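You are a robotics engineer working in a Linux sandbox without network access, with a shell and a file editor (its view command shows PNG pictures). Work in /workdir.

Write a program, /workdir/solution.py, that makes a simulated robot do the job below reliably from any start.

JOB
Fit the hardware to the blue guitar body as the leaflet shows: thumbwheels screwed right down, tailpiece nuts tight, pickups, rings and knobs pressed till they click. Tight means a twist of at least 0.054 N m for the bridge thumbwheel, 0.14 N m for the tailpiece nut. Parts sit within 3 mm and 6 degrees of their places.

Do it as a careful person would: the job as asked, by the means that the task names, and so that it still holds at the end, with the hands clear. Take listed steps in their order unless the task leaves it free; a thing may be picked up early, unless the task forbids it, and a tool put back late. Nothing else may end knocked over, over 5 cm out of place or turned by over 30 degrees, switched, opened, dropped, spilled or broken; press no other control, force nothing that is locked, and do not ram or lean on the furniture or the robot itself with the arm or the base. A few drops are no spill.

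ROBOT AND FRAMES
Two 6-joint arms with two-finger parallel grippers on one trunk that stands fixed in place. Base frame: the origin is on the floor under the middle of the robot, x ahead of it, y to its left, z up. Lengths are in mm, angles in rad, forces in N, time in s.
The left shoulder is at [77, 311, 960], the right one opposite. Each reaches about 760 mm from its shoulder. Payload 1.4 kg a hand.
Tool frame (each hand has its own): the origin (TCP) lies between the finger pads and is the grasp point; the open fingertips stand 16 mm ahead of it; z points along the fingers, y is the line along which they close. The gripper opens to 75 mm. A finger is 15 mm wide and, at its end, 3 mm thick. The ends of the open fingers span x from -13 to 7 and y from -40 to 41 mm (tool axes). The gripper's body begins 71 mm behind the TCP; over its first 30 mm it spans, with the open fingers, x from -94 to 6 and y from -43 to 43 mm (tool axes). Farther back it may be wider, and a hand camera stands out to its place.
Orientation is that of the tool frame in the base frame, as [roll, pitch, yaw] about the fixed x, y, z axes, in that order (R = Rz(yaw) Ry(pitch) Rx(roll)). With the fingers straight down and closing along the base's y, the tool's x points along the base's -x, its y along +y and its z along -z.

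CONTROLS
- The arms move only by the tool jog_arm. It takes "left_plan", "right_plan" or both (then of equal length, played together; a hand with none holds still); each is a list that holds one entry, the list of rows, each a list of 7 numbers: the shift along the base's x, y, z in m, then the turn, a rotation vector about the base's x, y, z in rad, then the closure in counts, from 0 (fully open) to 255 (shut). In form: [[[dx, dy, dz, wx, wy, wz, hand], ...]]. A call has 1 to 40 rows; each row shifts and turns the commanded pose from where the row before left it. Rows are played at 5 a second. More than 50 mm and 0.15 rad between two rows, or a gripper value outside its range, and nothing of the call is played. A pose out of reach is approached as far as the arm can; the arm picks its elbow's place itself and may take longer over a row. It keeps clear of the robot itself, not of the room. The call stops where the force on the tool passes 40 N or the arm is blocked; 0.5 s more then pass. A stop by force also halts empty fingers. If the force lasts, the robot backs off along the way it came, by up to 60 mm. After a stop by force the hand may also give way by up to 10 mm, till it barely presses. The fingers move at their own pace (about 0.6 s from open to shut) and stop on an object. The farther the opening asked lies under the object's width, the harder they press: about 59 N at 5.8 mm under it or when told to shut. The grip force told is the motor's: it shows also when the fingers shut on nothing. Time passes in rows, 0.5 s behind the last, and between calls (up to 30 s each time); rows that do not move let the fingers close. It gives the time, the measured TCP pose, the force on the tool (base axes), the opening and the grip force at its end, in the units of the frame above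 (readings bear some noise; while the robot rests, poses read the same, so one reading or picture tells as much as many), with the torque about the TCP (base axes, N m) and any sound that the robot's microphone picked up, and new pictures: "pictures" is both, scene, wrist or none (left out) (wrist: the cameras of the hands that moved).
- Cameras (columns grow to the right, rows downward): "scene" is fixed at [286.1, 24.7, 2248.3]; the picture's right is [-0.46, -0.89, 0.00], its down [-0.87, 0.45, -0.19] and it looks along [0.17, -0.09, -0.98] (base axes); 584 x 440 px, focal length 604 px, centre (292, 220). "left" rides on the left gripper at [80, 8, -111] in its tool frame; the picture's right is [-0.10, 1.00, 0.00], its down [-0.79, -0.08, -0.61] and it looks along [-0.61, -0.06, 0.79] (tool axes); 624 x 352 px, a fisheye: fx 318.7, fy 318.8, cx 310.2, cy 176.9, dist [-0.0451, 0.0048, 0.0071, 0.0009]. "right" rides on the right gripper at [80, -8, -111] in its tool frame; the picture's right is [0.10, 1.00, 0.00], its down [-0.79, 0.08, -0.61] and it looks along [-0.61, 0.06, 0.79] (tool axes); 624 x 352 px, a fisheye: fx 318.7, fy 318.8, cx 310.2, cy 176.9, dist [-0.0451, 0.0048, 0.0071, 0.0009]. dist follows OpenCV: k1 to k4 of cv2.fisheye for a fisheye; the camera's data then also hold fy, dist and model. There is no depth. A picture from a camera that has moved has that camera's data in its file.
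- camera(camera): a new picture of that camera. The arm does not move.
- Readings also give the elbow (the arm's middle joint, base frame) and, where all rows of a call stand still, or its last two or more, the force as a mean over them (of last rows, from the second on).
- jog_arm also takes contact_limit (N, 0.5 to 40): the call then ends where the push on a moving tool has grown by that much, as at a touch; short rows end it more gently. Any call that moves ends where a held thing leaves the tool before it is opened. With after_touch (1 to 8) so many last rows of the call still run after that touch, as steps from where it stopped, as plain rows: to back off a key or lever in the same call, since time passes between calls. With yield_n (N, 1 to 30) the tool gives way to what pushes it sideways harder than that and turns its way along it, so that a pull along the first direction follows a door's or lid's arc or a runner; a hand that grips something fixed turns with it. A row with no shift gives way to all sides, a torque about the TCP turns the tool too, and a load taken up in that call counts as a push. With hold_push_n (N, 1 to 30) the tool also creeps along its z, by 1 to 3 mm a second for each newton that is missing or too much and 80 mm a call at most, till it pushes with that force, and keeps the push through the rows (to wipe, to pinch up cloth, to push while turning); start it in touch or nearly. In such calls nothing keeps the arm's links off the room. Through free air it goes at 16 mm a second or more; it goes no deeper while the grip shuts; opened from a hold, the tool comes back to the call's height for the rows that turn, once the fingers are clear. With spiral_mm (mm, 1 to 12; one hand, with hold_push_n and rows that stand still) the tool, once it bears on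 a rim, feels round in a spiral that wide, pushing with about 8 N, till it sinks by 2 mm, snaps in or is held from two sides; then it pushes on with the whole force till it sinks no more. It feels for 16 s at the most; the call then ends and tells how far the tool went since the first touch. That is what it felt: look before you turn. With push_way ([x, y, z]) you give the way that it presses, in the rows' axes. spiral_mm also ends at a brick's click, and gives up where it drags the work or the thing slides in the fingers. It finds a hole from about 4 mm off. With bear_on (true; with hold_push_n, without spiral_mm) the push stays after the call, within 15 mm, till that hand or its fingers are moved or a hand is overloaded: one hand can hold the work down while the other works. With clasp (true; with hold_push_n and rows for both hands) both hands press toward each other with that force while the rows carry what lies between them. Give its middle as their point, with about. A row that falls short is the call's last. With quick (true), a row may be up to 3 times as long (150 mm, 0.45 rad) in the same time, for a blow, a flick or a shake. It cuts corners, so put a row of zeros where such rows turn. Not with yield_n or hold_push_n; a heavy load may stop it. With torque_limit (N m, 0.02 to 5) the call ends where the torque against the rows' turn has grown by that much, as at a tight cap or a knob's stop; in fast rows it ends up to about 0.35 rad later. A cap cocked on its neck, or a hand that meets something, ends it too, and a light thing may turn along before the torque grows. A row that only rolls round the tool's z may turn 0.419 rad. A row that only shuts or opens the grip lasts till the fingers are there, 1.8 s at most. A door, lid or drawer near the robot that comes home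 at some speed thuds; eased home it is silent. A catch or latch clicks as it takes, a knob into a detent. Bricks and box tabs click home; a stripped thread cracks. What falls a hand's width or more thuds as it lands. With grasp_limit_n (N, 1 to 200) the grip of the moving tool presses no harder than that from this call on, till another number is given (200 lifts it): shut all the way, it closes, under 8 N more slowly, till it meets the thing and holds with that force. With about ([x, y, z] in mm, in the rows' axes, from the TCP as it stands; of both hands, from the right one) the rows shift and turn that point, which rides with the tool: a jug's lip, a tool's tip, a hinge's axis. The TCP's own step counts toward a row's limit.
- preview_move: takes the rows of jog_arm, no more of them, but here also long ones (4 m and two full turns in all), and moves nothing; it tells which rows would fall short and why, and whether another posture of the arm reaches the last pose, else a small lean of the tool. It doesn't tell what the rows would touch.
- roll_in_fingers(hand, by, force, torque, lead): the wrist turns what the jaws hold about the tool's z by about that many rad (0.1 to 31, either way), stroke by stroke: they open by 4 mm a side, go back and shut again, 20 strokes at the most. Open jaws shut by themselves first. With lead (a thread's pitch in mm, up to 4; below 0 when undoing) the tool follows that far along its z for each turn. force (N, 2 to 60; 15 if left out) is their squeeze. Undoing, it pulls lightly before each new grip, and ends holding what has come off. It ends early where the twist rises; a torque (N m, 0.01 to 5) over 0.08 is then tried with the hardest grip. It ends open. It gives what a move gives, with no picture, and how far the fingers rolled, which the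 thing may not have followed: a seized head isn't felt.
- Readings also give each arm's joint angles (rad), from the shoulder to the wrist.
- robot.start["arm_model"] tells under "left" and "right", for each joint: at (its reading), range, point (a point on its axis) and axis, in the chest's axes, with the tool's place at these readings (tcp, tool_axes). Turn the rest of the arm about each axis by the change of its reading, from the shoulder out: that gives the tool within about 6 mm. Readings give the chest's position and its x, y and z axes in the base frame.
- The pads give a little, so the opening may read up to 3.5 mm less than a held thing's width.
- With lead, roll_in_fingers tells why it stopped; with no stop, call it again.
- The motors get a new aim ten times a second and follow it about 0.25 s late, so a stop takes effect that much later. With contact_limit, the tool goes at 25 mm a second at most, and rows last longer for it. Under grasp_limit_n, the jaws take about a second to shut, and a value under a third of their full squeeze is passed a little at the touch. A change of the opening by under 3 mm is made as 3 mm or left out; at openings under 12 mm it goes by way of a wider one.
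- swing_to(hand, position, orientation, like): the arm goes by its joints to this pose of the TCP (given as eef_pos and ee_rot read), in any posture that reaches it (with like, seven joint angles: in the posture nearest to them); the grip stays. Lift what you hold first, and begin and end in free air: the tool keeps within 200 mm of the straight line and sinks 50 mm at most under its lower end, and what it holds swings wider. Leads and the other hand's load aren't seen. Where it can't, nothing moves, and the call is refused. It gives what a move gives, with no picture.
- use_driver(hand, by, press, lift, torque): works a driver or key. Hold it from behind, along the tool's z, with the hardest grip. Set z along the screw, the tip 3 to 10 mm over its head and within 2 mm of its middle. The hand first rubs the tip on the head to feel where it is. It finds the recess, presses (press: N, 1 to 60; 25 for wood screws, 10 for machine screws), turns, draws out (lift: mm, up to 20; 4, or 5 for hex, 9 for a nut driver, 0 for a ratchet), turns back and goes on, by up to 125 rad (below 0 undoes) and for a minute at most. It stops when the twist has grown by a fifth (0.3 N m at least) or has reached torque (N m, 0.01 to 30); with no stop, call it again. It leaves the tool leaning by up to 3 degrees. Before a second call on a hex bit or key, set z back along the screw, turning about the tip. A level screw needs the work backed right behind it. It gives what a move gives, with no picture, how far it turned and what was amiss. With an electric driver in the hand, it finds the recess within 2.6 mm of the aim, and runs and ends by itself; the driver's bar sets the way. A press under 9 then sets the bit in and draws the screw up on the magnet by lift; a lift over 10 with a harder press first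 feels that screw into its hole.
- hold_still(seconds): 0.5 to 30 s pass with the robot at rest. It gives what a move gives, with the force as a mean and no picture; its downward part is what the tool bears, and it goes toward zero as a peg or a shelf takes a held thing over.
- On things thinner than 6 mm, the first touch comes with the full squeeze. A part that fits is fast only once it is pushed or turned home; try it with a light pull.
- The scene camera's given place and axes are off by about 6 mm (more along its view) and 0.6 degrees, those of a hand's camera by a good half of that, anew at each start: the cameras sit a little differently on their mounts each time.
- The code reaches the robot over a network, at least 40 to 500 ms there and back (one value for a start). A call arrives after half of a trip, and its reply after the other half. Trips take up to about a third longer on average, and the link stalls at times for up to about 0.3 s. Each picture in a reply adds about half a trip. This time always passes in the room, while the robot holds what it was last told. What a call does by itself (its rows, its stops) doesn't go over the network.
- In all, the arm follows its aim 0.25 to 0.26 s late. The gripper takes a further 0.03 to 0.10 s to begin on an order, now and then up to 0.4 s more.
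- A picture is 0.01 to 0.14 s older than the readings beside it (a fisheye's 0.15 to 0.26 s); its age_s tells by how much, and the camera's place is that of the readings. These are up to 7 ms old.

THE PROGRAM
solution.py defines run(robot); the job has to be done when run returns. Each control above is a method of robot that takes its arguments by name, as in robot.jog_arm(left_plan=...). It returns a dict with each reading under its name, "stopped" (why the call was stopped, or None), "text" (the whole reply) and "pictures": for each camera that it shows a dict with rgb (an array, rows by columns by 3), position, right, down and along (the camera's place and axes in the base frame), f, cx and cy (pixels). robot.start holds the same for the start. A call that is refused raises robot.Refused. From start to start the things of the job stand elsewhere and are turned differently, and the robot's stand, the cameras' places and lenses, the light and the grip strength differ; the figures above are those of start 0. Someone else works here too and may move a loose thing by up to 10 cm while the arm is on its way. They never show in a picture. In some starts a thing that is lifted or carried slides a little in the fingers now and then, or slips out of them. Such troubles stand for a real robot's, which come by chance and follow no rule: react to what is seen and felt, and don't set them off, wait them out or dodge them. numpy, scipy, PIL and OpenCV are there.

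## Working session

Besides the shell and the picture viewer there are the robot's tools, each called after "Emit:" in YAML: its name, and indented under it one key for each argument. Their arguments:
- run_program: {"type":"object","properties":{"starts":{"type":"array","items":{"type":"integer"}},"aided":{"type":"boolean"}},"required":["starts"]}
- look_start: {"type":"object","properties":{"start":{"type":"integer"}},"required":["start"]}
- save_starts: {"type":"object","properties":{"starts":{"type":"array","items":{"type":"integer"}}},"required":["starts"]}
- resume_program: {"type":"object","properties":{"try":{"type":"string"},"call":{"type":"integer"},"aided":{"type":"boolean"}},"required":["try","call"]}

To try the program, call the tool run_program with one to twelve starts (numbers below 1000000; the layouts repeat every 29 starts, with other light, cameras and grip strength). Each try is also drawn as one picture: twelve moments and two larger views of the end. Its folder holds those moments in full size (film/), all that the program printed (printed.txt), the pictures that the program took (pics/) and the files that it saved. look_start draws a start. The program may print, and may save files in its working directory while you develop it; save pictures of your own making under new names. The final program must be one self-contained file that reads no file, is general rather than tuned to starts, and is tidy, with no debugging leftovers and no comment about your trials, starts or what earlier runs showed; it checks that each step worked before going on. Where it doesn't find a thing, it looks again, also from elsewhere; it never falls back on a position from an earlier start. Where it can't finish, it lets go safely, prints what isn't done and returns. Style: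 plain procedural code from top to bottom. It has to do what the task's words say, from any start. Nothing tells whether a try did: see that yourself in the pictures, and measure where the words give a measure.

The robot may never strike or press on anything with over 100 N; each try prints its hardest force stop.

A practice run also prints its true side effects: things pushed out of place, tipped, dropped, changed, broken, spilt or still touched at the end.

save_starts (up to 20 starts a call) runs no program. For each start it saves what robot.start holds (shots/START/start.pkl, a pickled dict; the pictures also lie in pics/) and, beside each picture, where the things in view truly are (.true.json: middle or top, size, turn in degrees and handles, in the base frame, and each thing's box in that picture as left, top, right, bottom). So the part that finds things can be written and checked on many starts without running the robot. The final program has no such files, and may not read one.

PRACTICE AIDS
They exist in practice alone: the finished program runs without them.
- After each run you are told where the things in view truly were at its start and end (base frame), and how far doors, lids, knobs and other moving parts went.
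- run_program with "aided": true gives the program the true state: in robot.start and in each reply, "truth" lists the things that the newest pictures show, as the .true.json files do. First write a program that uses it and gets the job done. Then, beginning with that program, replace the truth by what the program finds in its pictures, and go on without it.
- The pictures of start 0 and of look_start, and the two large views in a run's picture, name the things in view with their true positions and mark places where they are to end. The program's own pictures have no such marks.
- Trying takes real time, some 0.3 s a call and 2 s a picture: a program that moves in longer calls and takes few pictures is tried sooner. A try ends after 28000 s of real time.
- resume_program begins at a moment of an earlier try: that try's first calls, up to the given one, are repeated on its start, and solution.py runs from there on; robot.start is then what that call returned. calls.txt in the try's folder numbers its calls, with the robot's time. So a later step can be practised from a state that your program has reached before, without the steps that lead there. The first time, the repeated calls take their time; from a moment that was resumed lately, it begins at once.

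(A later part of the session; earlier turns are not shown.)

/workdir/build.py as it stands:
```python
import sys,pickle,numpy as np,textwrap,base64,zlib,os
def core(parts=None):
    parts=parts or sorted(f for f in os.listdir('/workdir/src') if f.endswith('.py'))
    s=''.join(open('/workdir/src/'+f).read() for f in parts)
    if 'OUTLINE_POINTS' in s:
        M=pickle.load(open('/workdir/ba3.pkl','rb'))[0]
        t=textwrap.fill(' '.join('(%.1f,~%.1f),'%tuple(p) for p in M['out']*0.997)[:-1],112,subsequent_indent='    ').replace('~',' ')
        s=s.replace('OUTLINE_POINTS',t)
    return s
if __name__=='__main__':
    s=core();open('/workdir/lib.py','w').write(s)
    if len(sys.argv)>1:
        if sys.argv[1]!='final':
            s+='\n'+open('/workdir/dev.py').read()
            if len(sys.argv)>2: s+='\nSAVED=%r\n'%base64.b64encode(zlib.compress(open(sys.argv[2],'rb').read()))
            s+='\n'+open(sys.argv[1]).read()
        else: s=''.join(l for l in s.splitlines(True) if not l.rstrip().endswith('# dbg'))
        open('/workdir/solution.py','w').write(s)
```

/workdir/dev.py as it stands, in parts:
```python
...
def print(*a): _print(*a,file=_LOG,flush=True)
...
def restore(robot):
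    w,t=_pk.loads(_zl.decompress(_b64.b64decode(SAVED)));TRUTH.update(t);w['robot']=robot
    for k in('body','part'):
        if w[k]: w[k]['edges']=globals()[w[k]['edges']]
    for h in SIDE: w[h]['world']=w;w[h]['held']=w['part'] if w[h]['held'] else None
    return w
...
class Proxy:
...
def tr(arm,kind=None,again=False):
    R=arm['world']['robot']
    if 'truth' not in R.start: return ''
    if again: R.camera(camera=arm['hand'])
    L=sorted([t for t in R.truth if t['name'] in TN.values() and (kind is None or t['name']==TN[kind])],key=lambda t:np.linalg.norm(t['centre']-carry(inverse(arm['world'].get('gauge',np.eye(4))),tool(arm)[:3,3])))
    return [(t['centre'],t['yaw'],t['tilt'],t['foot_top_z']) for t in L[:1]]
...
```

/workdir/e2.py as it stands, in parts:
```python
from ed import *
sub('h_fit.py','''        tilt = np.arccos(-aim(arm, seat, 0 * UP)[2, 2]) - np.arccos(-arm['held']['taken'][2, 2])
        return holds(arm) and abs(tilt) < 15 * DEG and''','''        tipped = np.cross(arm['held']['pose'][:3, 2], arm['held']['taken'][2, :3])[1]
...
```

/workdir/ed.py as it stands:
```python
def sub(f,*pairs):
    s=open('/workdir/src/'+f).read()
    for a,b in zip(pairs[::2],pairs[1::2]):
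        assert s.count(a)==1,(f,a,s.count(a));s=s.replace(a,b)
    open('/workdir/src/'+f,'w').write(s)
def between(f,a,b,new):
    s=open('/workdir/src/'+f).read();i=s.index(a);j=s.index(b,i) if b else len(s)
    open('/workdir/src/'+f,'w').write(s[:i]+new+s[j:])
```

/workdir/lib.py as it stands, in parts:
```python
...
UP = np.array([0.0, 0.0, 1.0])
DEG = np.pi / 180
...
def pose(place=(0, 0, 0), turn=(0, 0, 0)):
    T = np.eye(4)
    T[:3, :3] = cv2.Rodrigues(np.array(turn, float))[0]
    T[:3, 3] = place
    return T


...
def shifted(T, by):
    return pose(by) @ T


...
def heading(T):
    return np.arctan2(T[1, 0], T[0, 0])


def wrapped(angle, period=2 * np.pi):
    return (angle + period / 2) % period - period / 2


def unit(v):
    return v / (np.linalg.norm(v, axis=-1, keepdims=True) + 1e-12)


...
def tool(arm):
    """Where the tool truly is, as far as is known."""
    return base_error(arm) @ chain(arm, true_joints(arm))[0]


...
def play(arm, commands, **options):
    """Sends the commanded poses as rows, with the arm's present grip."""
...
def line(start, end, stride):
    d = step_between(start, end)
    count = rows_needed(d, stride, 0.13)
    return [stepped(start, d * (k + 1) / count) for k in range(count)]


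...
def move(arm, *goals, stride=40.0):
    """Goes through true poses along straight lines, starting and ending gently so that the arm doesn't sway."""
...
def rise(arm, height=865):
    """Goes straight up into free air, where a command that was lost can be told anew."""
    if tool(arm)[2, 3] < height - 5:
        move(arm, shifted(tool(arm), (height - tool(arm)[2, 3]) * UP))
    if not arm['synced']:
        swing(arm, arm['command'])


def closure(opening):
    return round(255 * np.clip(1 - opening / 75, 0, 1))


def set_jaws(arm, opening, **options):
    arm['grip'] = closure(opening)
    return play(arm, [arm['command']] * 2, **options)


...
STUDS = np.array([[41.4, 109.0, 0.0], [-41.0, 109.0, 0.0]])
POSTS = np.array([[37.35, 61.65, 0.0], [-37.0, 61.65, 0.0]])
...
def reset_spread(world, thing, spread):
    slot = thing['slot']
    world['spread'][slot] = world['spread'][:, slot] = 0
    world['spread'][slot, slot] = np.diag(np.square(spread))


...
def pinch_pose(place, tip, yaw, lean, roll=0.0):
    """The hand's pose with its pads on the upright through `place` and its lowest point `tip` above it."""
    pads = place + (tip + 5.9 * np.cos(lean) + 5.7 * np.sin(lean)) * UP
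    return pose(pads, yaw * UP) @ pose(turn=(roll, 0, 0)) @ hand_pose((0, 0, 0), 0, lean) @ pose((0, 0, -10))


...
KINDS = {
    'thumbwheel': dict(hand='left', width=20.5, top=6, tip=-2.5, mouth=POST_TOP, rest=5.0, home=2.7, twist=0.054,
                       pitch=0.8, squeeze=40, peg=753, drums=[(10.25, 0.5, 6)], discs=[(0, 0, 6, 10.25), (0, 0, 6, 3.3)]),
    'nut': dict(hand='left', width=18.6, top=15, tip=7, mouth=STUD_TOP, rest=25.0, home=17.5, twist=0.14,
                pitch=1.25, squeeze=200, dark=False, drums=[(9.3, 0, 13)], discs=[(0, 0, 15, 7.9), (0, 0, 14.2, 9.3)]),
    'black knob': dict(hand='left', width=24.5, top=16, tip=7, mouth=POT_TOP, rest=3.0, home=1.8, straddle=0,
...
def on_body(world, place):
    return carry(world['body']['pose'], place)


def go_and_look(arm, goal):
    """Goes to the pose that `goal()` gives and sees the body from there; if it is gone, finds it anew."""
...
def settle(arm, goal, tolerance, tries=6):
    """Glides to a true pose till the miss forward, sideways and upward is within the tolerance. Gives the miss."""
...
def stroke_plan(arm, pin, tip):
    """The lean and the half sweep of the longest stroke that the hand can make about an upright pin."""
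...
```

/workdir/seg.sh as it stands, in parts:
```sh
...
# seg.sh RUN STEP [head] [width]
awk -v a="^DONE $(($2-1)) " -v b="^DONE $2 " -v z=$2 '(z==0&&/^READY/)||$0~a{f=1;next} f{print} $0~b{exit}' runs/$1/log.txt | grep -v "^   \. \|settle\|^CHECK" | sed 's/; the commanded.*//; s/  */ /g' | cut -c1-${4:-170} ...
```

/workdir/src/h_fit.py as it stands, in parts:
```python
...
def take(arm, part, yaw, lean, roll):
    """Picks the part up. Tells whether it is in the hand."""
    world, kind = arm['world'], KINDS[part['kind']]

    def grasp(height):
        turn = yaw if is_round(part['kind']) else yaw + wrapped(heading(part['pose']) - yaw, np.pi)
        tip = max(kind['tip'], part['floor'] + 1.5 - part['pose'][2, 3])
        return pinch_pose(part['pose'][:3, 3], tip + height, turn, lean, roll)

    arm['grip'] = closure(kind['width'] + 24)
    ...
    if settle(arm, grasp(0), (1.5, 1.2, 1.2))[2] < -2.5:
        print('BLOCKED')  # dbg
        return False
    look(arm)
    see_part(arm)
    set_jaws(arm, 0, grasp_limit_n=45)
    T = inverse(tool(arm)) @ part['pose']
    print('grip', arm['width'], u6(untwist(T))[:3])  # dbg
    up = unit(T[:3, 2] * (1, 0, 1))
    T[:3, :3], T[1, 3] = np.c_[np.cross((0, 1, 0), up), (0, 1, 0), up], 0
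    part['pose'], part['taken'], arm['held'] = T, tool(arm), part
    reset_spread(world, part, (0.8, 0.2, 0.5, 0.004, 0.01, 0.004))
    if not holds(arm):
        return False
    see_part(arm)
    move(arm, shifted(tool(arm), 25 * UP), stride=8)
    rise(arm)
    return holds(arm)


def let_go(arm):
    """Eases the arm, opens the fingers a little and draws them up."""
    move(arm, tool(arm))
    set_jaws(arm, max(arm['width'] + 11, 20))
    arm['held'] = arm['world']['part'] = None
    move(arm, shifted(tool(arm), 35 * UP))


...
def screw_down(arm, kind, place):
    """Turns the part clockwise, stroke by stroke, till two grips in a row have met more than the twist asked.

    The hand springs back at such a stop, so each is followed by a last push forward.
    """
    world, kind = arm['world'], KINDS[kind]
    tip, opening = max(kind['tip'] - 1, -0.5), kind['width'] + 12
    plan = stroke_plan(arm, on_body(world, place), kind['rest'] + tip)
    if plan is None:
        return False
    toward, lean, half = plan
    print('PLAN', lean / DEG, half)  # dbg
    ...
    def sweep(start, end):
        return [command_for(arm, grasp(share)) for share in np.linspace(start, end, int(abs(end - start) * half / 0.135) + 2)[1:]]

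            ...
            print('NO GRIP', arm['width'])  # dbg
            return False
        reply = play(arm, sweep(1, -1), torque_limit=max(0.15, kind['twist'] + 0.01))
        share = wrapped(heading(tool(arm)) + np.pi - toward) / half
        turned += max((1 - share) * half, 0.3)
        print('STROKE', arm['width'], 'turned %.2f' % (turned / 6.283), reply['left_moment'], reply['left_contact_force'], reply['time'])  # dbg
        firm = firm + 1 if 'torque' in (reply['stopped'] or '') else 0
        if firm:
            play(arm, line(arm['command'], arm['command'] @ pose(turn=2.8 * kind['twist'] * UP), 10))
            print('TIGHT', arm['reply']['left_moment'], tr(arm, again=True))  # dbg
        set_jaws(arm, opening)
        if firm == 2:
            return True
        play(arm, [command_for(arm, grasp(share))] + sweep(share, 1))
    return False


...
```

```bash
cd /workdir; grep -h "CHECKPOINT s2" runs/028_start28/log.txt; grep -n " 633\.\| 632\.\| 634\." runs/028_start28/calls.txt; grep -h "CHECKPOINT s5" runs/028_start27/log.txt; grep " 1131\.\| 1132\." runs/028_start27/calls.txt;  awk '/^DONE 1 /{f=1} f{print} /^DONE 2 /{exit}' runs/028_start28/log.txt | tail -22 | cut -c1-170
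cat > ex17.py <<'E'
def probe(arm,name,place):
    world,kind=arm['world'],KINDS[name]
    tip=max(kind['tip']-1,-0.5)
    toward,lean,half=stroke_plan(arm,on_body(world,place),kind['rest']+tip)
    grasp=lambda lift=0: pinch_pose(on_body(world,place),kind['home']+tip+lift,toward,lean)
    arm['grip']=closure(kind['width']+12);rise(arm)
    go_and_look(arm,lambda:grasp(28));settle(arm,grasp(),(1.5,1.0,1.3),5)
    print('P start',name,tr(arm,name,True))
    set_jaws(arm,0,grasp_limit_n=200)
    h0=heading(tool(arm))
    for d in [0]+[-1]*22+[1]*36+[0]:
        r=play(arm,[arm['command']@pose(turn=d*0.014*UP)]*3)
        t=tr(arm,name,True)
        print('P',d,'hand %.1f'%(wrapped(heading(tool(arm))-h0)/DEG),'cmd %.1f'%(wrapped(heading(arm['command'])-heading(tool(arm)))/DEG),'M',r['left_moment'][2],'yaw',t[0][1],arm['width'])
    set_jaws(arm,kind['width']+12);print('P end',tr(arm,name,True))
    move(arm,shifted(tool(arm),35*UP))
def run(robot):
    try:
        world=restore(Proxy(robot));arm=world['left']
        for name,place in TARGETS: probe(arm,name,place)
    except Exception: _tb.print_exc();print(_tb.format_exc())
E
(cat ex17.py; echo "TARGETS=[('thumbwheel',POSTS[1]),('thumbwheel',POSTS[0])]") > ex17a.py; (cat ex17.py; echo "TARGETS=[('nut',STUDS[1]),('nut',STUDS[0])]") > ex17b.py; python3 build.py ex17a.py runs/028_start28/cp_s2.pkl
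```

```text
CHECKPOINT s2 633.6
469:469 632.5 s jog_arm
470:470 633.6 s hold_still
471:471 633.7 s camera
CHECKPOINT s5 1131.8
690 1131.8 s hold_still
691 1131.8 s camera
STROKE 19.2 turned 2.99 [-0.01, 0.02, -0.08] [-2.2, 3.8, -1.0] 618.2
   . 401 619.2 l [362.32 -66.87 804.35] lead [ 0.35 -0.1   0.42 -0.08  0.45 -2.45] F [2.0, -3.5, 1.5] [-0.04, 0.06, 0.35] w 19.5 38.2
TIGHT [-0.04, 0.06, 0.35] [([378.0, -62.0, 791.0], -144.0, 0, [788.0, 794.0])]
   . 402 620.5 l [363.02 -67.7  804.76] lead [ 0.18 -0.17  0.57 -0.24  0.3  -0.32] F [0.16, -0.12, 0.19] [-0.03, 0.06, 0.02] w 32.4 0.0
   . 403 623.1 l [358.93 -68.28 802.05] lead [-0.21 -0.86  1.29 -1.16  0.16  0.49] F [3.4, -4.2, 0.9] [-0.01, 0.03, -0.07] w 32.4 0.0
   . 404 623.9 l [359.35 -68.28 803.15] lead [-0.24 -0.76  0.67 -0.73  0.22  0.44] F [-4.2, 5.3, 0.3] [-0.07, -0.01, -0.08] w 32.4 0.0
      settle [-2.47 -1.9   0.04]
   . 405 624.7 l [360.75 -68.47 803.46] lead [-0.1  -0.48  0.56 -0.44  0.22  0.25] F [1.7, -1.8, -0.3] [0.02, 0.0, -0.02] w 32.4 0.0
      settle [-1.07 -1.69 -0.27]
   . 406 626.3 l [360.81 -67.01 802.59] lead [-0.09 -0.43  0.28 -0.41 -0.14  0.13] F [-1.66, 1.66, -0.02] [-0.12, -0.04, 0.0] w 19.8 38.2
   >> 627.3 stopped in row 3 (left hand): the torque grew by the amount asked; the commanded pose is now the measured one ['stopped in row 3 (left hand): the torque grew 
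   . 407 627.3 l [363.62 -67.9  802.77] lead [  4.47  -1.11   1.97  -0.9   -2.07 -60.21] F [5.2, -3.4, 1.8] [-0.21, 0.02, -0.15] w 19.5 35.8
STROKE 19.5 turned 3.04 [-0.21, 0.02, -0.15] [5.2, -3.4, 1.8] 627.3
   . 408 628.3 l [362.65 -67.68 802.56] lead [ 0.06  0.74 -1.46  0.91  0.05 -1.48] F [1.0, -1.0, -0.3] [0.02, 0.02, 0.09] w 19.2 33.7
TIGHT [0.02, 0.02, 0.09] [([378.0, -62.0, 791.0], -137.0, 0, [788.0, 794.0])]
   . 409 629.4 l [362.38 -66.9  802.92] lead [ 0.1   0.72 -1.35  0.65  0.05 -1.05] F [-2.04, 2.23, -0.1] [-0.04, 0.0, 0.04] w 32.1 0.1
   . 410 630.4 l [361.5  -66.46 801.82] lead [-0.04  0.43 -1.04  0.73  0.12 -0.3 ] F [3.1, -2.2, 0.4] [0.01, 0.01, 0.0] w 32.1 0.1
   . 411 631.6 l [360.68 -65.72 801.66] lead [-0.02  0.79 -1.78  1.06 -0.02 -0.57] F [2.93, -3.22, 0.39] [-0.01, 0.04, -0.02] w 43.2 0.1
   . 412 632.5 l [357.52 -62.55 831.08] lead [-0.06  0.94 -3.08  1.59 -0.11 -0.38] F [1.4, -1.5, -1.0] [-0.06, -0.04, -0.03] w 43.2 0.0
   . 413 633.6 l [357.67 -62.73 831.26] lead [-0.06  0.88 -3.02  1.6  -0.11 -0.38] F [-0.73, 0.95, -0.69] [-0.01, 0.02, -0.02] w 43.2 0.1
SEATED thumbwheel None 0.79 [-0.09 -0.06  0.32  0.   -0.04  0.  ] [([378.0, -62.0, 791.0], -137.0, 0, [788.0, 794.0])]
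DONE 2 thumbwheel 58 True 633.6
```

Emit:
resume_program:
  try: "028_start28"
  call: 471
  aided: true

```text
start 28: the program ran to its end; ended at 816 s after 269 calls; force stops 0; side effects: none; picture: runs/029_start28/film.png
truly, at the start (base frame, mm): saddle bridge middle [374.0, -486.0, 753.0], turned -88.0 degrees; stop tailpiece middle [372.0, -406.0, 753.0], turned -88.0 degrees; silver neck pickup middle [590.0, -481.0, 760.0], turned -88.0 degrees; pickup ring middle [485.0, -484.0, 750.0], turned -88.0 degrees; black bridge pickup middle [593.0, -411.0, 760.0], turned 8.0 degrees; pickup ring middle [483.0, -404.0, 750.0], turned -88.0 degrees; bridge thumbwheel middle [583.0, 276.0, 756.0], turned -90.0 degrees; tailpiece nut middle [542.0, 356.0, 747.0], turned -108.0 degrees; gold volume knob middle [509.0, 274.0, 754.0], turned 68.0 degrees; black tone knob middle [407.0, 348.0, 748.0], turned -96.0 degrees; bridge thumbwheel middle [583.0, 200.0, 756.0], turned -90.0 degrees; tailpiece nut middle [529.0, 171.0, 753.0], turned -132.0 degrees; gold volume knob middle [443.0, 200.0, 754.0], turned -90.0 degrees; black tone knob middle [390.0, 192.0, 754.0], turned 15.0 degrees; hand microphone middle [184.0, 369.0, 774.0], turned 94.0 degrees; cassette winder crank middle [190.0, 584.0, 792.0], turned to -0.0 degrees (shut 0.0, open 360.0)
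truly, at the end (base frame, mm): saddle bridge middle [374.0, -486.0, 753.0], turned -88.0 degrees; stop tailpiece middle [384.0, -3.0, 796.0], turned -59.0 degrees; silver neck pickup middle [590.0, -481.0, 760.0], turned -88.0 degrees; pickup ring middle [485.0, -484.0, 750.0], turned -88.0 degrees; black bridge pickup middle [593.0, -411.0, 760.0], turned 8.0 degrees; pickup ring middle [483.0, -404.0, 750.0], turned -88.0 degrees; bridge thumbwheel middle [441.0, -24.0, 791.0], turned -133.0 degrees; tailpiece nut middle [542.0, 356.0, 747.0], turned -108.0 degrees; gold volume knob middle [509.0, 274.0, 754.0], turned 68.0 degrees; black tone knob middle [407.0, 348.0, 748.0], turned -96.0 degrees; bridge thumbwheel middle [378.0, -62.0, 791.0], turned -143.0 degrees; tailpiece nut middle [529.0, 171.0, 753.0], turned -132.0 degrees; gold volume knob middle [443.0, 200.0, 754.0], turned -90.0 degrees; black tone knob middle [390.0, 192.0, 754.0], turned 15.0 degrees; blue guitar body middle [442.0, -97.0, 777.0], turned -59.0 degrees; pickup tray middle [476.0, -444.0, 746.0], turned -88.0 degrees
truly, parts that move: cassette winder crank turns from 0 (shut) to 360 (open) degrees: -0 at the start, -0 to -0 on the way, -0 at the end
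```

```bash
cd /workdir; grep "^P " runs/029_start28/log.txt | awk '/start|end/{print ""; print; next} {printf "[%s h%s c%s M%s y%s] ", $2,$4,$6,$8,$10}'
```

```text
P start thumbwheel [([378.0, -62.0, 791.0], -137.0, 0, [788.0, 794.0])]
[0 h0.0 c-2.7 M-0.01 y-137.0] [-1 h0.1 c-2.0 M-0.08 y-137.0] [-1 h0.3 c-1.4 M-0.07 y-137.0] [-1 h1.2 c-1.5 M-0.12 y-136.0] [-1 h1.6 c-1.1 M-0.12 y-135.0] [-1 h2.6 c-1.2 M-0.13 y-134.0] [-1 h3.6 c-1.4 M-0.12 y-133.0] [-1 h4.0 c-1.0 M-0.12 y-133.0] [-1 h5.0 c-1.2 M-0.14 y-132.0] [-1 h5.6 c-1.0 M-0.13 y-131.0] [-1 h6.3 c-0.9 M-0.09 y-131.0] [-1 h7.5 c-1.3 M-0.1 y-129.0] [-1 h8.4 c-1.4 M-0.12 y-128.0] [-1 h9.1 c-1.3 M-0.09 y-128.0] [-1 h9.9 c-1.3 M-0.15 y-127.0] [-1 h10.7 c-1.3 M-0.11 y-126.0] [-1 h11.6 c-1.4 M-0.04 y-125.0] [-1 h12.4 c-1.4 M-0.07 y-124.0] [-1 h13.2 c-1.4 M-0.05 y-124.0] [-1 h14.0 c-1.4 M-0.05 y-123.0] [-1 h15.0 c-1.5 M-0.08 y-122.0] [-1 h15.8 c-1.5 M-0.07 y-121.0] [-1 h16.2 c-1.1 M-0.07 y-121.0] [1 h16.1 c-1.8 M0.01 y-121.0] [1 h16.0 c-2.6 M0.04 y-121.0] [1 h15.5 c-2.9 M0.02 y-121.0] [1 h15.0 c-3.1 M0.03 y-121.0] [1 h14.3 c-3.3 M0.06 y-122.0] [1 h13.6 c-3.3 M0.08 y-123.0] [1 h12.8 c-3.4 M0.06 y-124.0] [1 h12.1 c-3.5 M0.04 y-124.0] [1 h11.1 c-3.3 M0.08 y-125.0] [1 h10.3 c-3.3 M0.04 y-126.0] [1 h9.5 c-3.3 M0.06 y-126.0] [1 h8.9 c-3.5 M0.08 y-127.0] [1 h7.7 c-3.1 M0.05 y-128.0] [1 h6.9 c-3.1 M0.03 y-129.0] [1 h6.2 c-3.3 M0.13 y-129.0] [1 h5.6 c-3.4 M0.09 y-130.0] [1 h4.3 c-3.0 M0.09 y-131.0] [1 h3.8 c-3.3 M0.06 y-131.0] [1 h3.2 c-3.4 M0.1 y-132.0] [1 h2.5 c-3.5 M0.07 y-133.0] [1 h1.4 c-3.3 M0.07 y-134.0] [1 h0.6 c-3.3 M0.07 y-134.0] [1 h-0.3 c-3.2 M0.09 y-135.0] [1 h-0.8 c-3.5 M0.11 y-136.0] [1 h-1.4 c-3.7 M0.06 y-136.0] [1 h-2.4 c-3.5 M0.1 y-137.0] [1 h-3.1 c-3.7 M0.11 y-138.0] [1 h-4.0 c-3.5 M0.08 y-139.0] [1 h-4.7 c-3.6 M0.09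 y-139.0] [1 h-5.7 c-3.4 M0.11 y-140.0] [1 h-6.3 c-3.7 M0.08 y-141.0] [1 h-7.3 c-3.5 M0.09 y-142.0] [1 h-7.9 c-3.6 M0.11 y-142.0] [1 h-8.9 c-3.5 M0.07 y-143.0] [1 h-9.4 c-3.8 M0.1 y-143.0] [1 h-10.1 c-3.9 M0.16 y-143.0] [0 h-10.2 c-3.8 M0.1 y-143.0] 
P end [([378.0, -62.0, 791.0], -143.0, 0, [788.0, 794.0])]

P start thumbwheel [([441.0, -24.0, 791.0], -133.0, 0, [788.0, 794.0])]
[0 h-0.0 c-2.3 M0.0 y-133.0] [-1 h0.1 c-1.6 M-0.07 y-133.0] [-1 h0.4 c-1.1 M-0.11 y-133.0] [-1 h1.0 c-0.9 M-0.11 y-133.0] [-1 h1.9 c-1.0 M-0.1 y-132.0] [-1 h2.8 c-1.0 M-0.12 y-131.0] [-1 h3.3 c-0.8 M-0.12 y-130.0] [-1 h4.5 c-1.1 M-0.08 y-129.0] [-1 h4.9 c-0.7 M-0.12 y-129.0] [-1 h6.2 c-1.1 M-0.07 y-128.0] [-1 h6.7 c-0.9 M-0.09 y-127.0] [-1 h7.7 c-1.0 M-0.08 y-127.0] [-1 h8.3 c-0.8 M-0.11 y-126.0] [-1 h9.0 c-0.7 M-0.06 y-126.0] [-1 h10.2 c-1.1 M-0.05 y-125.0] [-1 h10.8 c-0.9 M-0.11 y-124.0] [-1 h11.6 c-0.9 M-0.06 y-124.0] [-1 h12.6 c-1.0 M-0.09 y-123.0] [-1 h13.3 c-0.9 M-0.08 y-122.0] [-1 h13.9 c-0.7 M-0.03 y-122.0] [-1 h15.0 c-1.0 M-0.07 y-121.0] [-1 h15.9 c-1.0 M0.01 y-120.0] [-1 h16.5 c-0.9 M-0.08 y-120.0] [1 h16.5 c-1.7 M-0.01 y-120.0] [1 h16.4 c-2.5 M0.05 y-120.0] [1 h16.0 c-2.8 M0.1 y-120.0] [1 h15.4 c-3.1 M0.13 y-121.0] [1 h14.9 c-3.4 M0.15 y-122.0] [1 h13.8 c-3.1 M0.15 y-123.0] [1 h13.2 c-3.2 M0.08 y-123.0] [1 h12.6 c-3.5 M0.14 y-124.0] [1 h11.5 c-3.2 M0.09 y-125.0] [1 h10.7 c-3.3 M0.15 y-126.0] [1 h10.0 c-3.3 M0.14 y-127.0] [1 h9.3 c-3.5 M0.11 y-127.0] [1 h8.4 c-3.4 M0.11 y-128.0] [1 h8.0 c-3.7 M0.11 y-129.0] [1 h6.9 c-3.5 M0.11 y-130.0] [1 h5.9 c-3.3 M0.13 y-131.0] [1 h5.4 c-3.7 M0.15 y-131.0] [1 h4.3 c-3.3 M0.13 y-132.0] [1 h3.7 c-3.6 M0.12 y-133.0] [1 h3.0 c-3.7 M0.16 y-133.0] [1 h2.7 c-4.2 M0.19 y-134.0] [1 h2.5 c-4.8 M0.32 y-134.0] [1 h1.9 c-5.1 M0.37 y-134.0] [1 h1.5 c-5.4 M0.36 y-134.0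] [1 h0.3 c-5.0 M0.32 y-134.0] [1 h-0.2 c-5.3 M0.28 y-134.0] [1 h-1.3 c-5.1 M0.3 y-134.0] [1 h-2.1 c-5.1 M0.27 y-134.0] [1 h-3.4 c-4.7 M0.24 y-134.0] [1 h-3.9 c-5.0 M0.3 y-134.0] [1 h-4.8 c-4.8 M0.27 y-133.0] [1 h-6.1 c-4.4 M0.2 y-133.0] [1 h-6.9 c-4.3 M0.21 y-133.0] [1 h-7.7 c-4.3 M0.15 y-133.0] [1 h-8.6 c-4.2 M0.16 y-133.0] [1 h-9.6 c-4.1 M0.14 y-133.0] [0 h-9.7 c-4.0 M0.11 y-133.0] 
P end [([441.0, -24.0, 791.0], -133.0, 0, [788.0, 794.0])]
```

```bash
cd /workdir; grep -h "^PLAN" runs/028_*/log.txt | awk '{printf "%.0f/%.2f ", $2,$3}'; echo; python3 - <<'E'
from ed import *
sub('h_fit.py',"""            play(arm, line(arm['command'], arm['command'] @ pose(turn=2.8 * kind['twist'] * UP), 10))
""","""            print('BACK', (1 - share) * half / DEG, tr(arm, again=True))  # dbg
            start, share = share, max(min(share, 1) - 0.6 / half, -1)
            play(arm, sweep(start, share))
""",
"The hand springs back at such a stop, so each is followed by a last push forward.",
"The hand springs back at such a stop and takes the part with it, so it then turns on till the pads slip.",
"""    up = unit(T[:3, 2] * (1, 0, 1))
    T[:3, :3], T[1, 3] = np.c_[np.cross((0, 1, 0), up), (0, 1, 0), up], 0
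    part['pose'], part['taken'], arm['held'] = T, tool(arm), part
    reset_spread(world, part, (0.8, 0.2, 0.5, 0.004, 0.01, 0.004))
""","""    up = unit(T[:3, 2] * (1, 0.6, 1))
    along = unit(np.cross((0, 1, 0), up))
    T[:3, :3], T[1, 3] = np.c_[along, np.cross(up, along), up], -up[1] * (kind['tip'] + 5)
    part['pose'], part['taken'], arm['held'] = T, tool(arm), part
    reset_spread(world, part, np.array((0.8, 0.2, 0.5, 0.004, 0.01, 0.004)) + abs(roll) * np.array((0, 6, 0, 0.25, 0, 0.1)))
""",
'''"""Picks the part up. Tells whether it is in the hand."""''','''"""Picks the part up and tells whether it is in the hand. The pads centre it, but undo only some of a roll."""''')
E
cat > ex18.py <<'E'
def run(robot):
    try:
        world=restore(Proxy(robot));arm=world['left']
        for k in range(6):
            rise(arm);r=screw_down(arm,'thumbwheel',POSTS[(k+1)%2]);let_go(arm);print('RES',r,tr(arm,'thumbwheel',True))
    except Exception: _tb.print_exc();print(_tb.format_exc())
E
python3 build.py ex18.py runs/028_start28/cp_s2.pkl
```

```text
0/1.80 0/1.80 0/1.80 0/1.80 0/1.80 0/1.80 0/1.80 0/1.80 0/1.80 0/1.80 0/1.80 0/1.80 4/0.75 0/1.80 0/1.80 0/1.80 2/0.60 0/1.80 0/1.80 0/1.80 2/0.60 0/1.80 0/1.80 0/1.80 0/1.80 0/1.80 0/1.80 0/1.80 16/1.20 4/0.75 4/0.75 0/1.80 0/1.80 0/1.80 0/1.80 0/1.80 0/1.80 0/1.80 0/1.80 0/1.80 6/0.90 2/0.60 0/1.80 0/1.80 2/0.45 0/1.80 0/1.80 0/1.80 
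```

Emit:
resume_program:
  try: "028_start28"
  call: 471
  aided: true

```text
start 28: the program ran to its end; ended at 800 s after 167 calls; force stops 0; side effects: none; picture: runs/030_start28/film.png
truly, at the start (base frame, mm): saddle bridge middle [374.0, -486.0, 753.0], turned -88.0 degrees; stop tailpiece middle [372.0, -406.0, 753.0], turned -88.0 degrees; silver neck pickup middle [590.0, -481.0, 760.0], turned -88.0 degrees; pickup ring middle [485.0, -484.0, 750.0], turned -88.0 degrees; black bridge pickup middle [593.0, -411.0, 760.0], turned 8.0 degrees; pickup ring middle [483.0, -404.0, 750.0], turned -88.0 degrees; bridge thumbwheel middle [583.0, 276.0, 756.0], turned -90.0 degrees; tailpiece nut middle [542.0, 356.0, 747.0], turned -108.0 degrees; gold volume knob middle [509.0, 274.0, 754.0], turned 68.0 degrees; black tone knob middle [407.0, 348.0, 748.0], turned -96.0 degrees; bridge thumbwheel middle [583.0, 200.0, 756.0], turned -90.0 degrees; tailpiece nut middle [529.0, 171.0, 753.0], turned -132.0 degrees; gold volume knob middle [443.0, 200.0, 754.0], turned -90.0 degrees; black tone knob middle [390.0, 192.0, 754.0], turned 15.0 degrees; hand microphone middle [184.0, 369.0, 774.0], turned 94.0 degrees; cassette winder crank middle [190.0, 584.0, 792.0], turned to -0.0 degrees (shut 0.0, open 360.0)
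truly, at the end (base frame, mm): saddle bridge middle [374.0, -486.0, 753.0], turned -88.0 degrees; stop tailpiece middle [385.0, -3.0, 796.0], turned -59.0 degrees; silver neck pickup middle [590.0, -481.0, 760.0], turned -88.0 degrees; pickup ring middle [485.0, -484.0, 750.0], turned -88.0 degrees; black bridge pickup middle [593.0, -411.0, 760.0], turned 8.0 degrees; pickup ring middle [483.0, -404.0, 750.0], turned -88.0 degrees; bridge thumbwheel middle [441.0, -24.0, 791.0], turned -133.0 degrees; tailpiece nut middle [542.0, 356.0, 747.0], turned -108.0 degrees; gold volume knob middle [509.0, 274.0, 754.0], turned 68.0 degrees; black tone knob middle [407.0, 348.0, 748.0], turned -96.0 degrees; bridge thumbwheel middle [378.0, -62.0, 791.0], turned -143.0 degrees; tailpiece nut middle [529.0, 171.0, 753.0], turned -132.0 degrees; gold volume knob middle [443.0, 200.0, 754.0], turned -90.0 degrees; black tone knob middle [390.0, 192.0, 754.0], turned 15.0 degrees; blue guitar body middle [442.0, -97.0, 777.0], turned -59.0 degrees; pickup tray middle [476.0, -444.0, 746.0], turned -88.0 degrees
truly, parts that move: cassette winder crank turns from 0 (shut) to 360 (open) degrees: -0 at the start, -0 to -0 on the way, -0 at the end
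```

```bash
cd /workdir; grep "^BACK\|^TIGHT\|^RES\|^STROKE\|>>" runs/030_start28/log.txt | sed 's/; the commanded.*//' | cut -c1-130
```

```text
   >> 645.0 stopped in row 4 (left hand): the torque grew by the amount asked
STROKE 19.2 turned 0.06 [-0.07, 0.02, -0.15] [-2.7, 3.6, 0.8] 645.0
BACK 20.861183535582818 [([378.0, -62.0, 791.0], -143.0, 0, [788.0, 794.0])]
TIGHT [-0.03, -0.01, 0.12] [([378.0, -62.0, 791.0], -143.0, 0, [788.0, 794.0])]
   >> 655.2 stopped in row 5 (left hand): the torque grew by the amount asked
STROKE 19.2 turned 0.12 [-0.07, 0.0, -0.12] [0.1, 0.9, -0.3] 655.2
BACK 20.758727282520244 [([378.0, -62.0, 791.0], -143.0, 0, [788.0, 794.0])]
TIGHT [0.03, -0.06, 0.12] [([378.0, -62.0, 791.0], -143.0, 0, [788.0, 794.0])]
RES True [([378.0, -62.0, 791.0], -143.0, 0, [788.0, 794.0])]
   >> 674.7 stopped in row 2 (left hand): the torque grew by the amount asked
STROKE 19.2 turned 0.05 [-0.06, -0.03, -0.06] [2.2, -1.8, 1.0] 674.7
BACK 2.0425814714647013 [([441.0, -24.0, 791.0], -133.0, 0, [788.0, 794.0])]
TIGHT [0.06, -0.02, 0.15] [([441.0, -24.0, 791.0], -133.0, 0, [788.0, 794.0])]
   >> 685.4 stopped in row 2 (left hand): the torque grew by the amount asked
STROKE 19.2 turned 0.10 [-0.05, 0.05, -0.13] [1.8, -1.5, 0.8] 685.4
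BACK 1.8124165757924953 [([441.0, -24.0, 791.0], -133.0, 0, [788.0, 794.0])]
TIGHT [0.03, -0.01, 0.15] [([441.0, -24.0, 791.0], -133.0, 0, [788.0, 794.0])]
RES True [([441.0, -24.0, 791.0], -133.0, 0, [788.0, 794.0])]
   >> 701.4 stopped in row 3 (left hand): the torque grew by the amount asked
STROKE 19.8 turned 0.05 [-0.2, 0.01, -0.13] [3.2, -3.0, 1.3] 701.4
BACK 2.9727850835884624 [([378.0, -62.0, 791.0], -138.0, 0, [788.0, 794.0])]
TIGHT [0.03, 0.1, 0.26] [([378.0, -62.0, 791.0], -144.0, 0, [788.0, 794.0])]
   >> 712.0 stopped in row 3 (left hand): the torque grew by the amount asked
STROKE 19.8 turned 0.10 [-0.24, 0.03, -0.18] [2.8, -1.3, 0.5] 712.0
BACK 3.5655581373512977 [([378.0, -62.0, 791.0], -138.0, 0, [788.0, 794.0])]
TIGHT [0.06, -0.01, 0.28] [([378.0, -62.0, 791.0], -144.0, 0, [788.0, 794.0])]
RES True [([378.0, -62.0, 791.0], -143.0, 0, [788.0, 794.0])]
   >> 729.0 stopped in row 2 (left hand): the torque grew by the amount asked
STROKE 19.2 turned 0.05 [-0.12, 0.0, -0.12] [-4.9, 3.8, 0.5] 729.0
BACK 1.9129281636030746 [([441.0, -24.0, 791.0], -133.0, 0, [788.0, 794.0])]
TIGHT [0.03, -0.09, 0.16] [([441.0, -24.0, 791.0], -133.0, 0, [788.0, 794.0])]
   >> 739.9 stopped in row 3 (left hand): the torque grew by the amount asked
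STROKE 19.2 turned 0.10 [0.0, 0.07, -0.12] [7.8, -5.9, 0.1] 739.9
BACK 2.408740640416868 [([441.0, -24.0, 791.0], -133.0, 0, [788.0, 794.0])]
TIGHT [-0.02, 0.04, 0.19] [([441.0, -24.0, 791.0], -133.0, 0, [788.0, 794.0])]
RES True [([441.0, -24.0, 791.0], -133.0, 0, [788.0, 794.0])]
   >> 755.1 stopped in row 2 (left hand): the torque grew by the amount asked
STROKE 19.8 turned 0.05 [-0.15, 0.06, -0.17] [2.8, -1.8, 1.4] 755.1
BACK 1.161981658154101 [([378.0, -62.0, 791.0], -139.0, 0, [788.0, 794.0])]
TIGHT [0.01, -0.07, 0.39] [([378.0, -62.0, 791.0], -144.0, 0, [788.0, 794.0])]
   >> 765.5 stopped in row 2 (left hand): the torque grew by the amount asked
STROKE 19.8 turned 0.10 [-0.08, -0.04, -0.09] [0.3, -0.5, 0.3] 765.5
BACK 1.4295386852085785 [([378.0, -62.0, 791.0], -142.0, 0, [788.0, 794.0])]
TIGHT [0.0, 0.04, 0.36] [([378.0, -62.0, 791.0], -144.0, 0, [788.0, 794.0])]
RES True [([378.0, -62.0, 791.0], -143.0, 0, [788.0, 794.0])]
   >> 783.3 stopped in row 2 (left hand): the torque grew by the amount asked
STROKE 19.2 turned 0.05 [-0.1, 0.02, -0.06] [3.9, -2.3, 1.2] 783.3
BACK 2.0191437407544752 [([441.0, -24.0, 791.0], -133.0, 0, [788.0, 794.0])]
TIGHT [-0.01, -0.07, 0.19] [([441.0, -24.0, 791.0], -133.0, 0, [788.0, 794.0])]
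   >> 794.0 stopped in row 2 (left hand): the torque grew by the amount asked
STROKE 19.2 turned 0.10 [-0.09, -0.01, -0.03] [1.8, -1.5, 0.9] 794.0
BACK 1.9678957412824045 [([441.0, -24.0, 791.0], -133.0, 0, [788.0, 794.0])]
TIGHT [-0.02, -0.04, 0.18] [([441.0, -24.0, 791.0], -133.0, 0, [788.0, 794.0])]
RES True [([441.0, -24.0, 791.0], -133.0, 0, [788.0, 794.0])]
```

```bash
cd /workdir; sed -e 's/\[0\]+\[-1\]\*22+\[1\]\*36+\[0\]/[0]+[-1]*20+[1]*32+[0]/; s/d\*0.014/d*0.035/' ex17.py | sed '/^def run/,$d' > ex19.py; cat >> ex19.py <<'E'
def run(robot):
    try:
        world=restore(Proxy(robot));arm=world['left']
        for k in (1,0): probe(arm,'nut',STUDS[k])
        for k in range(4):
            rise(arm);r=screw_down(arm,'nut',STUDS[(k+1)%2]);let_go(arm);print('RES',r,tr(arm,'nut',True))
    except Exception: _tb.print_exc();print(_tb.format_exc())
E
python3 build.py ex19.py runs/028_start27/cp_s5.pkl
```

```text
(no output)
```

Emit:
resume_program:
  try: "028_start27"
  call: 691
  aided: true

```text
start 27: the program ran to its end; ended at 1409 s after 349 calls; force stops 0; side effects: none; picture: runs/031_start27/film.png
truly, at the start (base frame, mm): saddle bridge middle [356.0, -430.0, 753.0], turned -92.0 degrees; stop tailpiece middle [359.0, -351.0, 753.0], turned -92.0 degrees; silver neck pickup middle [572.0, -439.0, 760.0], turned -92.0 degrees; pickup ring middle [467.0, -435.0, 750.0], turned -92.0 degrees; black bridge pickup middle [588.0, -365.0, 760.0], turned -8.0 degrees; pickup ring middle [470.0, -355.0, 750.0], turned -92.0 degrees; bridge thumbwheel middle [583.0, 326.0, 756.0], turned -90.0 degrees; tailpiece nut middle [526.0, 409.0, 747.0], turned 13.0 degrees; gold volume knob middle [432.0, 343.0, 754.0], turned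 -102.0 degrees; black tone knob middle [403.0, 408.0, 748.0], turned -129.0 degrees; bridge thumbwheel middle [583.0, 250.0, 756.0], turned -90.0 degrees; tailpiece nut middle [513.0, 250.0, 753.0], turned -90.0 degrees; gold volume knob middle [454.0, 227.0, 754.0], turned 155.0 degrees; black tone knob middle [366.0, 221.0, 754.0], turned -176.0 degrees; hand microphone middle [183.0, 419.0, 774.0], turned 94.0 degrees; cassette winder crank middle [190.0, 634.0, 792.0], turned to -0.0 degrees (shut 0.0, open 360.0)
truly, at the end (base frame, mm): saddle bridge middle [407.0, 10.0, 801.0], turned -62.0 degrees; stop tailpiece middle [386.0, 50.0, 796.0], turned -63.0 degrees; silver neck pickup middle [572.0, -439.0, 760.0], turned -92.0 degrees; pickup ring middle [467.0, -435.0, 750.0], turned -92.0 degrees; black bridge pickup middle [588.0, -365.0, 760.0], turned -8.0 degrees; pickup ring middle [470.0, -355.0, 750.0], turned -92.0 degrees; bridge thumbwheel middle [375.0, -8.0, 791.0], turned -133.0 degrees; tailpiece nut middle [350.0, 32.0, 810.0], turned -42.0 degrees; gold volume knob middle [432.0, 343.0, 754.0], turned -102.0 degrees; black tone knob middle [403.0, 408.0, 748.0], turned -129.0 degrees; bridge thumbwheel middle [441.0, 27.0, 791.0], turned -125.0 degrees; tailpiece nut middle [422.0, 70.0, 810.0], turned -134.0 degrees; gold volume knob middle [454.0, 227.0, 754.0], turned 155.0 degrees; black tone knob middle [366.0, 221.0, 754.0], turned -176.0 degrees; blue guitar body middle [437.0, -47.0, 777.0], turned -62.0 degrees; pickup tray middle [460.0, -394.0, 746.0], turned -92.0 degrees
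truly, parts that move: cassette winder crank turns from 0 (shut) to 360 (open) degrees: -0 at the start, -0 to -0 on the way, -0 at the end
```

```bash
cd /workdir; grep "^P " runs/031_start27/log.txt | awk '/start|end/{print ""; print; next} {printf "[h%s M%s y%s] ", $4,$8,$10}'; grep "^BACK\|^TIGHT\|^RES\|^STROKE\|>>" runs/031_start27/log.txt | sed 's/; the commanded.*//' | cut -c1-100
```

```text
P start nut [([350.0, 32.0, 810.0], -39.0, 0, [803.0, 818.0])]
[h0.0 M0.01 y-39.0] [h0.2 M-0.2 y-39.0] [h1.7 M-0.19 y-39.0] [h3.3 M-0.21 y-39.0] [h5.2 M-0.21 y-39.0] [h7.2 M-0.3 y-39.0] [h9.1 M-0.24 y-38.0] [h11.1 M-0.28 y-38.0] [h13.5 M-0.24 y-36.0] [h15.5 M-0.21 y-34.0] [h17.9 M-0.13 y-31.0] [h20.5 M-0.12 y-29.0] [h22.4 M-0.14 y-27.0] [h24.5 M-0.07 y-25.0] [h26.8 M-0.1 y-22.0] [h28.7 M-0.06 y-20.0] [h30.8 M-0.06 y-18.0] [h32.5 M-0.06 y-17.0] [h35.0 M-0.05 y-14.0] [h37.0 M-0.05 y-12.0] [h39.2 M-0.04 y-10.0] [h38.5 M0.07 y-11.0] [h36.9 M0.05 y-12.0] [h34.7 M0.05 y-14.0] [h32.4 M0.02 y-17.0] [h30.8 M0.06 y-18.0] [h28.7 M0.05 y-20.0] [h26.7 M0.03 y-22.0] [h25.1 M0.05 y-24.0] [h22.9 M0.09 y-26.0] [h21.2 M0.1 y-27.0] [h19.2 M0.12 y-29.0] [h17.7 M0.18 y-31.0] [h15.9 M0.17 y-32.0] [h14.0 M0.19 y-34.0] [h12.2 M0.25 y-34.0] [h10.1 M0.19 y-34.0] [h8.0 M0.2 y-35.0] [h6.2 M0.27 y-35.0] [h4.5 M0.28 y-36.0] [h2.5 M0.32 y-36.0] [h0.5 M0.26 y-36.0] [h-1.6 M0.28 y-37.0] [h-3.5 M0.29 y-37.0] [h-5.8 M0.33 y-37.0] [h-7.4 M0.28 y-37.0] [h-9.5 M0.31 y-37.0] [h-11.6 M0.32 y-37.0] [h-13.7 M0.29 y-38.0] [h-15.8 M0.27 y-38.0] [h-18.0 M0.2 y-38.0] [h-20.1 M0.21 y-38.0] [h-22.2 M0.18 y-38.0] [h-22.3 M0.21 y-38.0] 
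P end [([350.0, 32.0, 810.0], -38.0, 0, [803.0, 818.0])]

P start nut [([422.0, 70.0, 810.0], -133.0, 0, [803.0, 818.0])]
[h-0.0 M0.08 y-133.0] [h1.0 M-0.09 y-133.0] [h2.6 M-0.08 y-133.0] [h4.4 M-0.15 y-133.0] [h5.8 M-0.2 y-133.0] [h7.5 M-0.28 y-133.0] [h9.0 M-0.3 y-132.0] [h11.0 M-0.29 y-131.0] [h13.4 M-0.25 y-129.0] [h15.6 M-0.24 y-127.0] [h17.7 M-0.18 y-125.0] [h19.9 M-0.19 y-122.0] [h22.5 M-0.14 y-120.0] [h24.7 M-0.08 y-117.0] [h26.9 M-0.09 y-115.0] [h29.0 M-0.04 y-113.0] [h31.0 M-0.04 y-111.0] [h33.2 M-0.06 y-109.0] [h35.3 M-0.04 y-106.0] [h37.2 M-0.01 y-104.0] [h38.8 M-0.05 y-103.0] [h38.3 M0.02 y-103.0] [h36.5 M0.07 y-105.0] [h34.7 M0.07 y-107.0] [h33.0 M0.06 y-108.0] [h30.8 M0.07 y-110.0] [h29.2 M0.02 y-112.0] [h26.9 M0.07 y-114.0] [h25.1 M0.08 y-116.0] [h23.1 M0.07 y-117.0] [h21.5 M0.12 y-119.0] [h19.5 M0.16 y-121.0] [h17.7 M0.14 y-122.0] [h16.0 M0.21 y-123.0] [h14.2 M0.22 y-125.0] [h12.5 M0.28 y-126.0] [h10.5 M0.31 y-127.0] [h8.7 M0.35 y-129.0] [h6.9 M0.33 y-130.0] [h5.2 M0.38 y-131.0] [h3.3 M0.45 y-132.0] [h1.2 M0.43 y-133.0] [h-0.8 M0.41 y-133.0] [h-2.9 M0.39 y-133.0] [h-5.2 M0.32 y-133.0] [h-7.3 M0.31 y-133.0] [h-9.4 M0.29 y-133.0] [h-11.5 M0.22 y-134.0] [h-13.9 M0.25 y-134.0] [h-16.2 M0.19 y-134.0] [h-18.2 M0.19 y-134.0] [h-20.6 M0.12 y-134.0] [h-22.9 M0.07 y-134.0] [h-23.0 M0.07 y-134.0] 
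P end [([422.0, 70.0, 810.0], -134.0, 0, [803.0, 818.0])]
   >> 1314.7 stopped in row 2 (left hand): the torque grew by the amount asked
STROKE 17.6 turned 0.05 [-0.04, -0.1, -0.17] [2.1, -0.8, 1.8] 1314.7
BACK 1.0261697068135336 [([350.0, 32.0, 810.0], -40.0, 0, [803.0, 818.0])]
TIGHT [-0.04, -0.05, 0.44] [([350.0, 32.0, 810.0], -41.0, 0, [803.0, 818.0])]
   >> 1325.0 stopped in row 2 (left hand): the torque grew by the amount asked
STROKE 17.4 turned 0.10 [0.02, 0.01, -0.01] [0.9, -0.4, 0.0] 1325.0
BACK 0.34311408864454307 [([350.0, 32.0, 810.0], -42.0, 0, [803.0, 818.0])]
TIGHT [0.1, 0.01, 0.35] [([350.0, 32.0, 810.0], -42.0, 0, [803.0, 818.0])]
RES True [([350.0, 32.0, 810.0], -42.0, 0, [803.0, 818.0])]
   >> 1342.4 stopped in row 4 (left hand): the torque grew by the amount asked
STROKE 17.1 turned 0.05 [0.07, -0.04, -0.07] [2.5, -1.5, 2.3] 1342.4
BACK 11.075560991054461 [([422.0, 70.0, 810.0], -134.0, 0, [803.0, 818.0])]
TIGHT [0.06, 0.02, 0.26] [([422.0, 70.0, 810.0], -134.0, 0, [803.0, 818.0])]
   >> 1352.5 stopped in row 2 (left hand): the torque grew by the amount asked
STROKE 17.8 turned 0.10 [-0.01, -0.09, -0.21] [1.2, -1.5, 1.2] 1352.5
BACK 1.6719976142907471 [([422.0, 70.0, 810.0], -134.0, 0, [803.0, 818.0])]
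TIGHT [0.06, 0.05, 0.33] [([422.0, 70.0, 810.0], -134.0, 0, [803.0, 818.0])]
RES True [([422.0, 70.0, 810.0], -134.0, 0, [803.0, 818.0])]
   >> 1368.0 stopped in row 2 (left hand): the torque grew by the amount asked
STROKE 17.3 turned 0.05 [-0.03, -0.18, -0.01] [0.9, -0.7, 1.8] 1368.0
BACK 0.7021822507075998 [([350.0, 32.0, 810.0], -42.0, 0, [803.0, 818.0])]
TIGHT [0.14, 0.06, 0.33] [([350.0, 32.0, 810.0], -42.0, 0, [803.0, 818.0])]
   >> 1375.9 stopped in row 2 (left hand): the torque grew by the amount asked
STROKE 17.4 turned 0.10 [-0.03, -0.11, -0.11] [-2.5, 1.5, 0.4] 1375.9
BACK 0.38175723146208473 [([350.0, 32.0, 810.0], -42.0, 0, [803.0, 818.0])]
TIGHT [0.16, 0.04, 0.35] [([350.0, 32.0, 810.0], -42.0, 0, [803.0, 818.0])]
RES True [([350.0, 32.0, 810.0], -42.0, 0, [803.0, 818.0])]
   >> 1391.7 stopped in row 2 (left hand): the torque grew by the amount asked
STROKE 17.8 turned 0.05 [-0.01, -0.04, -0.27] [3.9, -0.9, 1.5] 1391.7
BACK 2.484167963867682 [([422.0, 70.0, 810.0], -134.0, 0, [803.0, 818.0])]
TIGHT [0.09, 0.04, 0.34] [([422.0, 70.0, 810.0], -134.0, 0, [803.0, 818.0])]
   >> 1402.4 stopped in row 3 (left hand): the torque grew by the amount asked
STROKE 17.1 turned 0.10 [-0.03, 0.01, -0.15] [3.4, -0.1, 1.2] 1402.4
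BACK 10.121606392397585 [([422.0, 70.0, 810.0], -134.0, 0, [803.0, 818.0])]
TIGHT [0.04, 0.02, 0.32] [([422.0, 70.0, 810.0], -134.0, 0, [803.0, 818.0])]
RES True [([422.0, 70.0, 810.0], -134.0, 0, [803.0, 818.0])]
```

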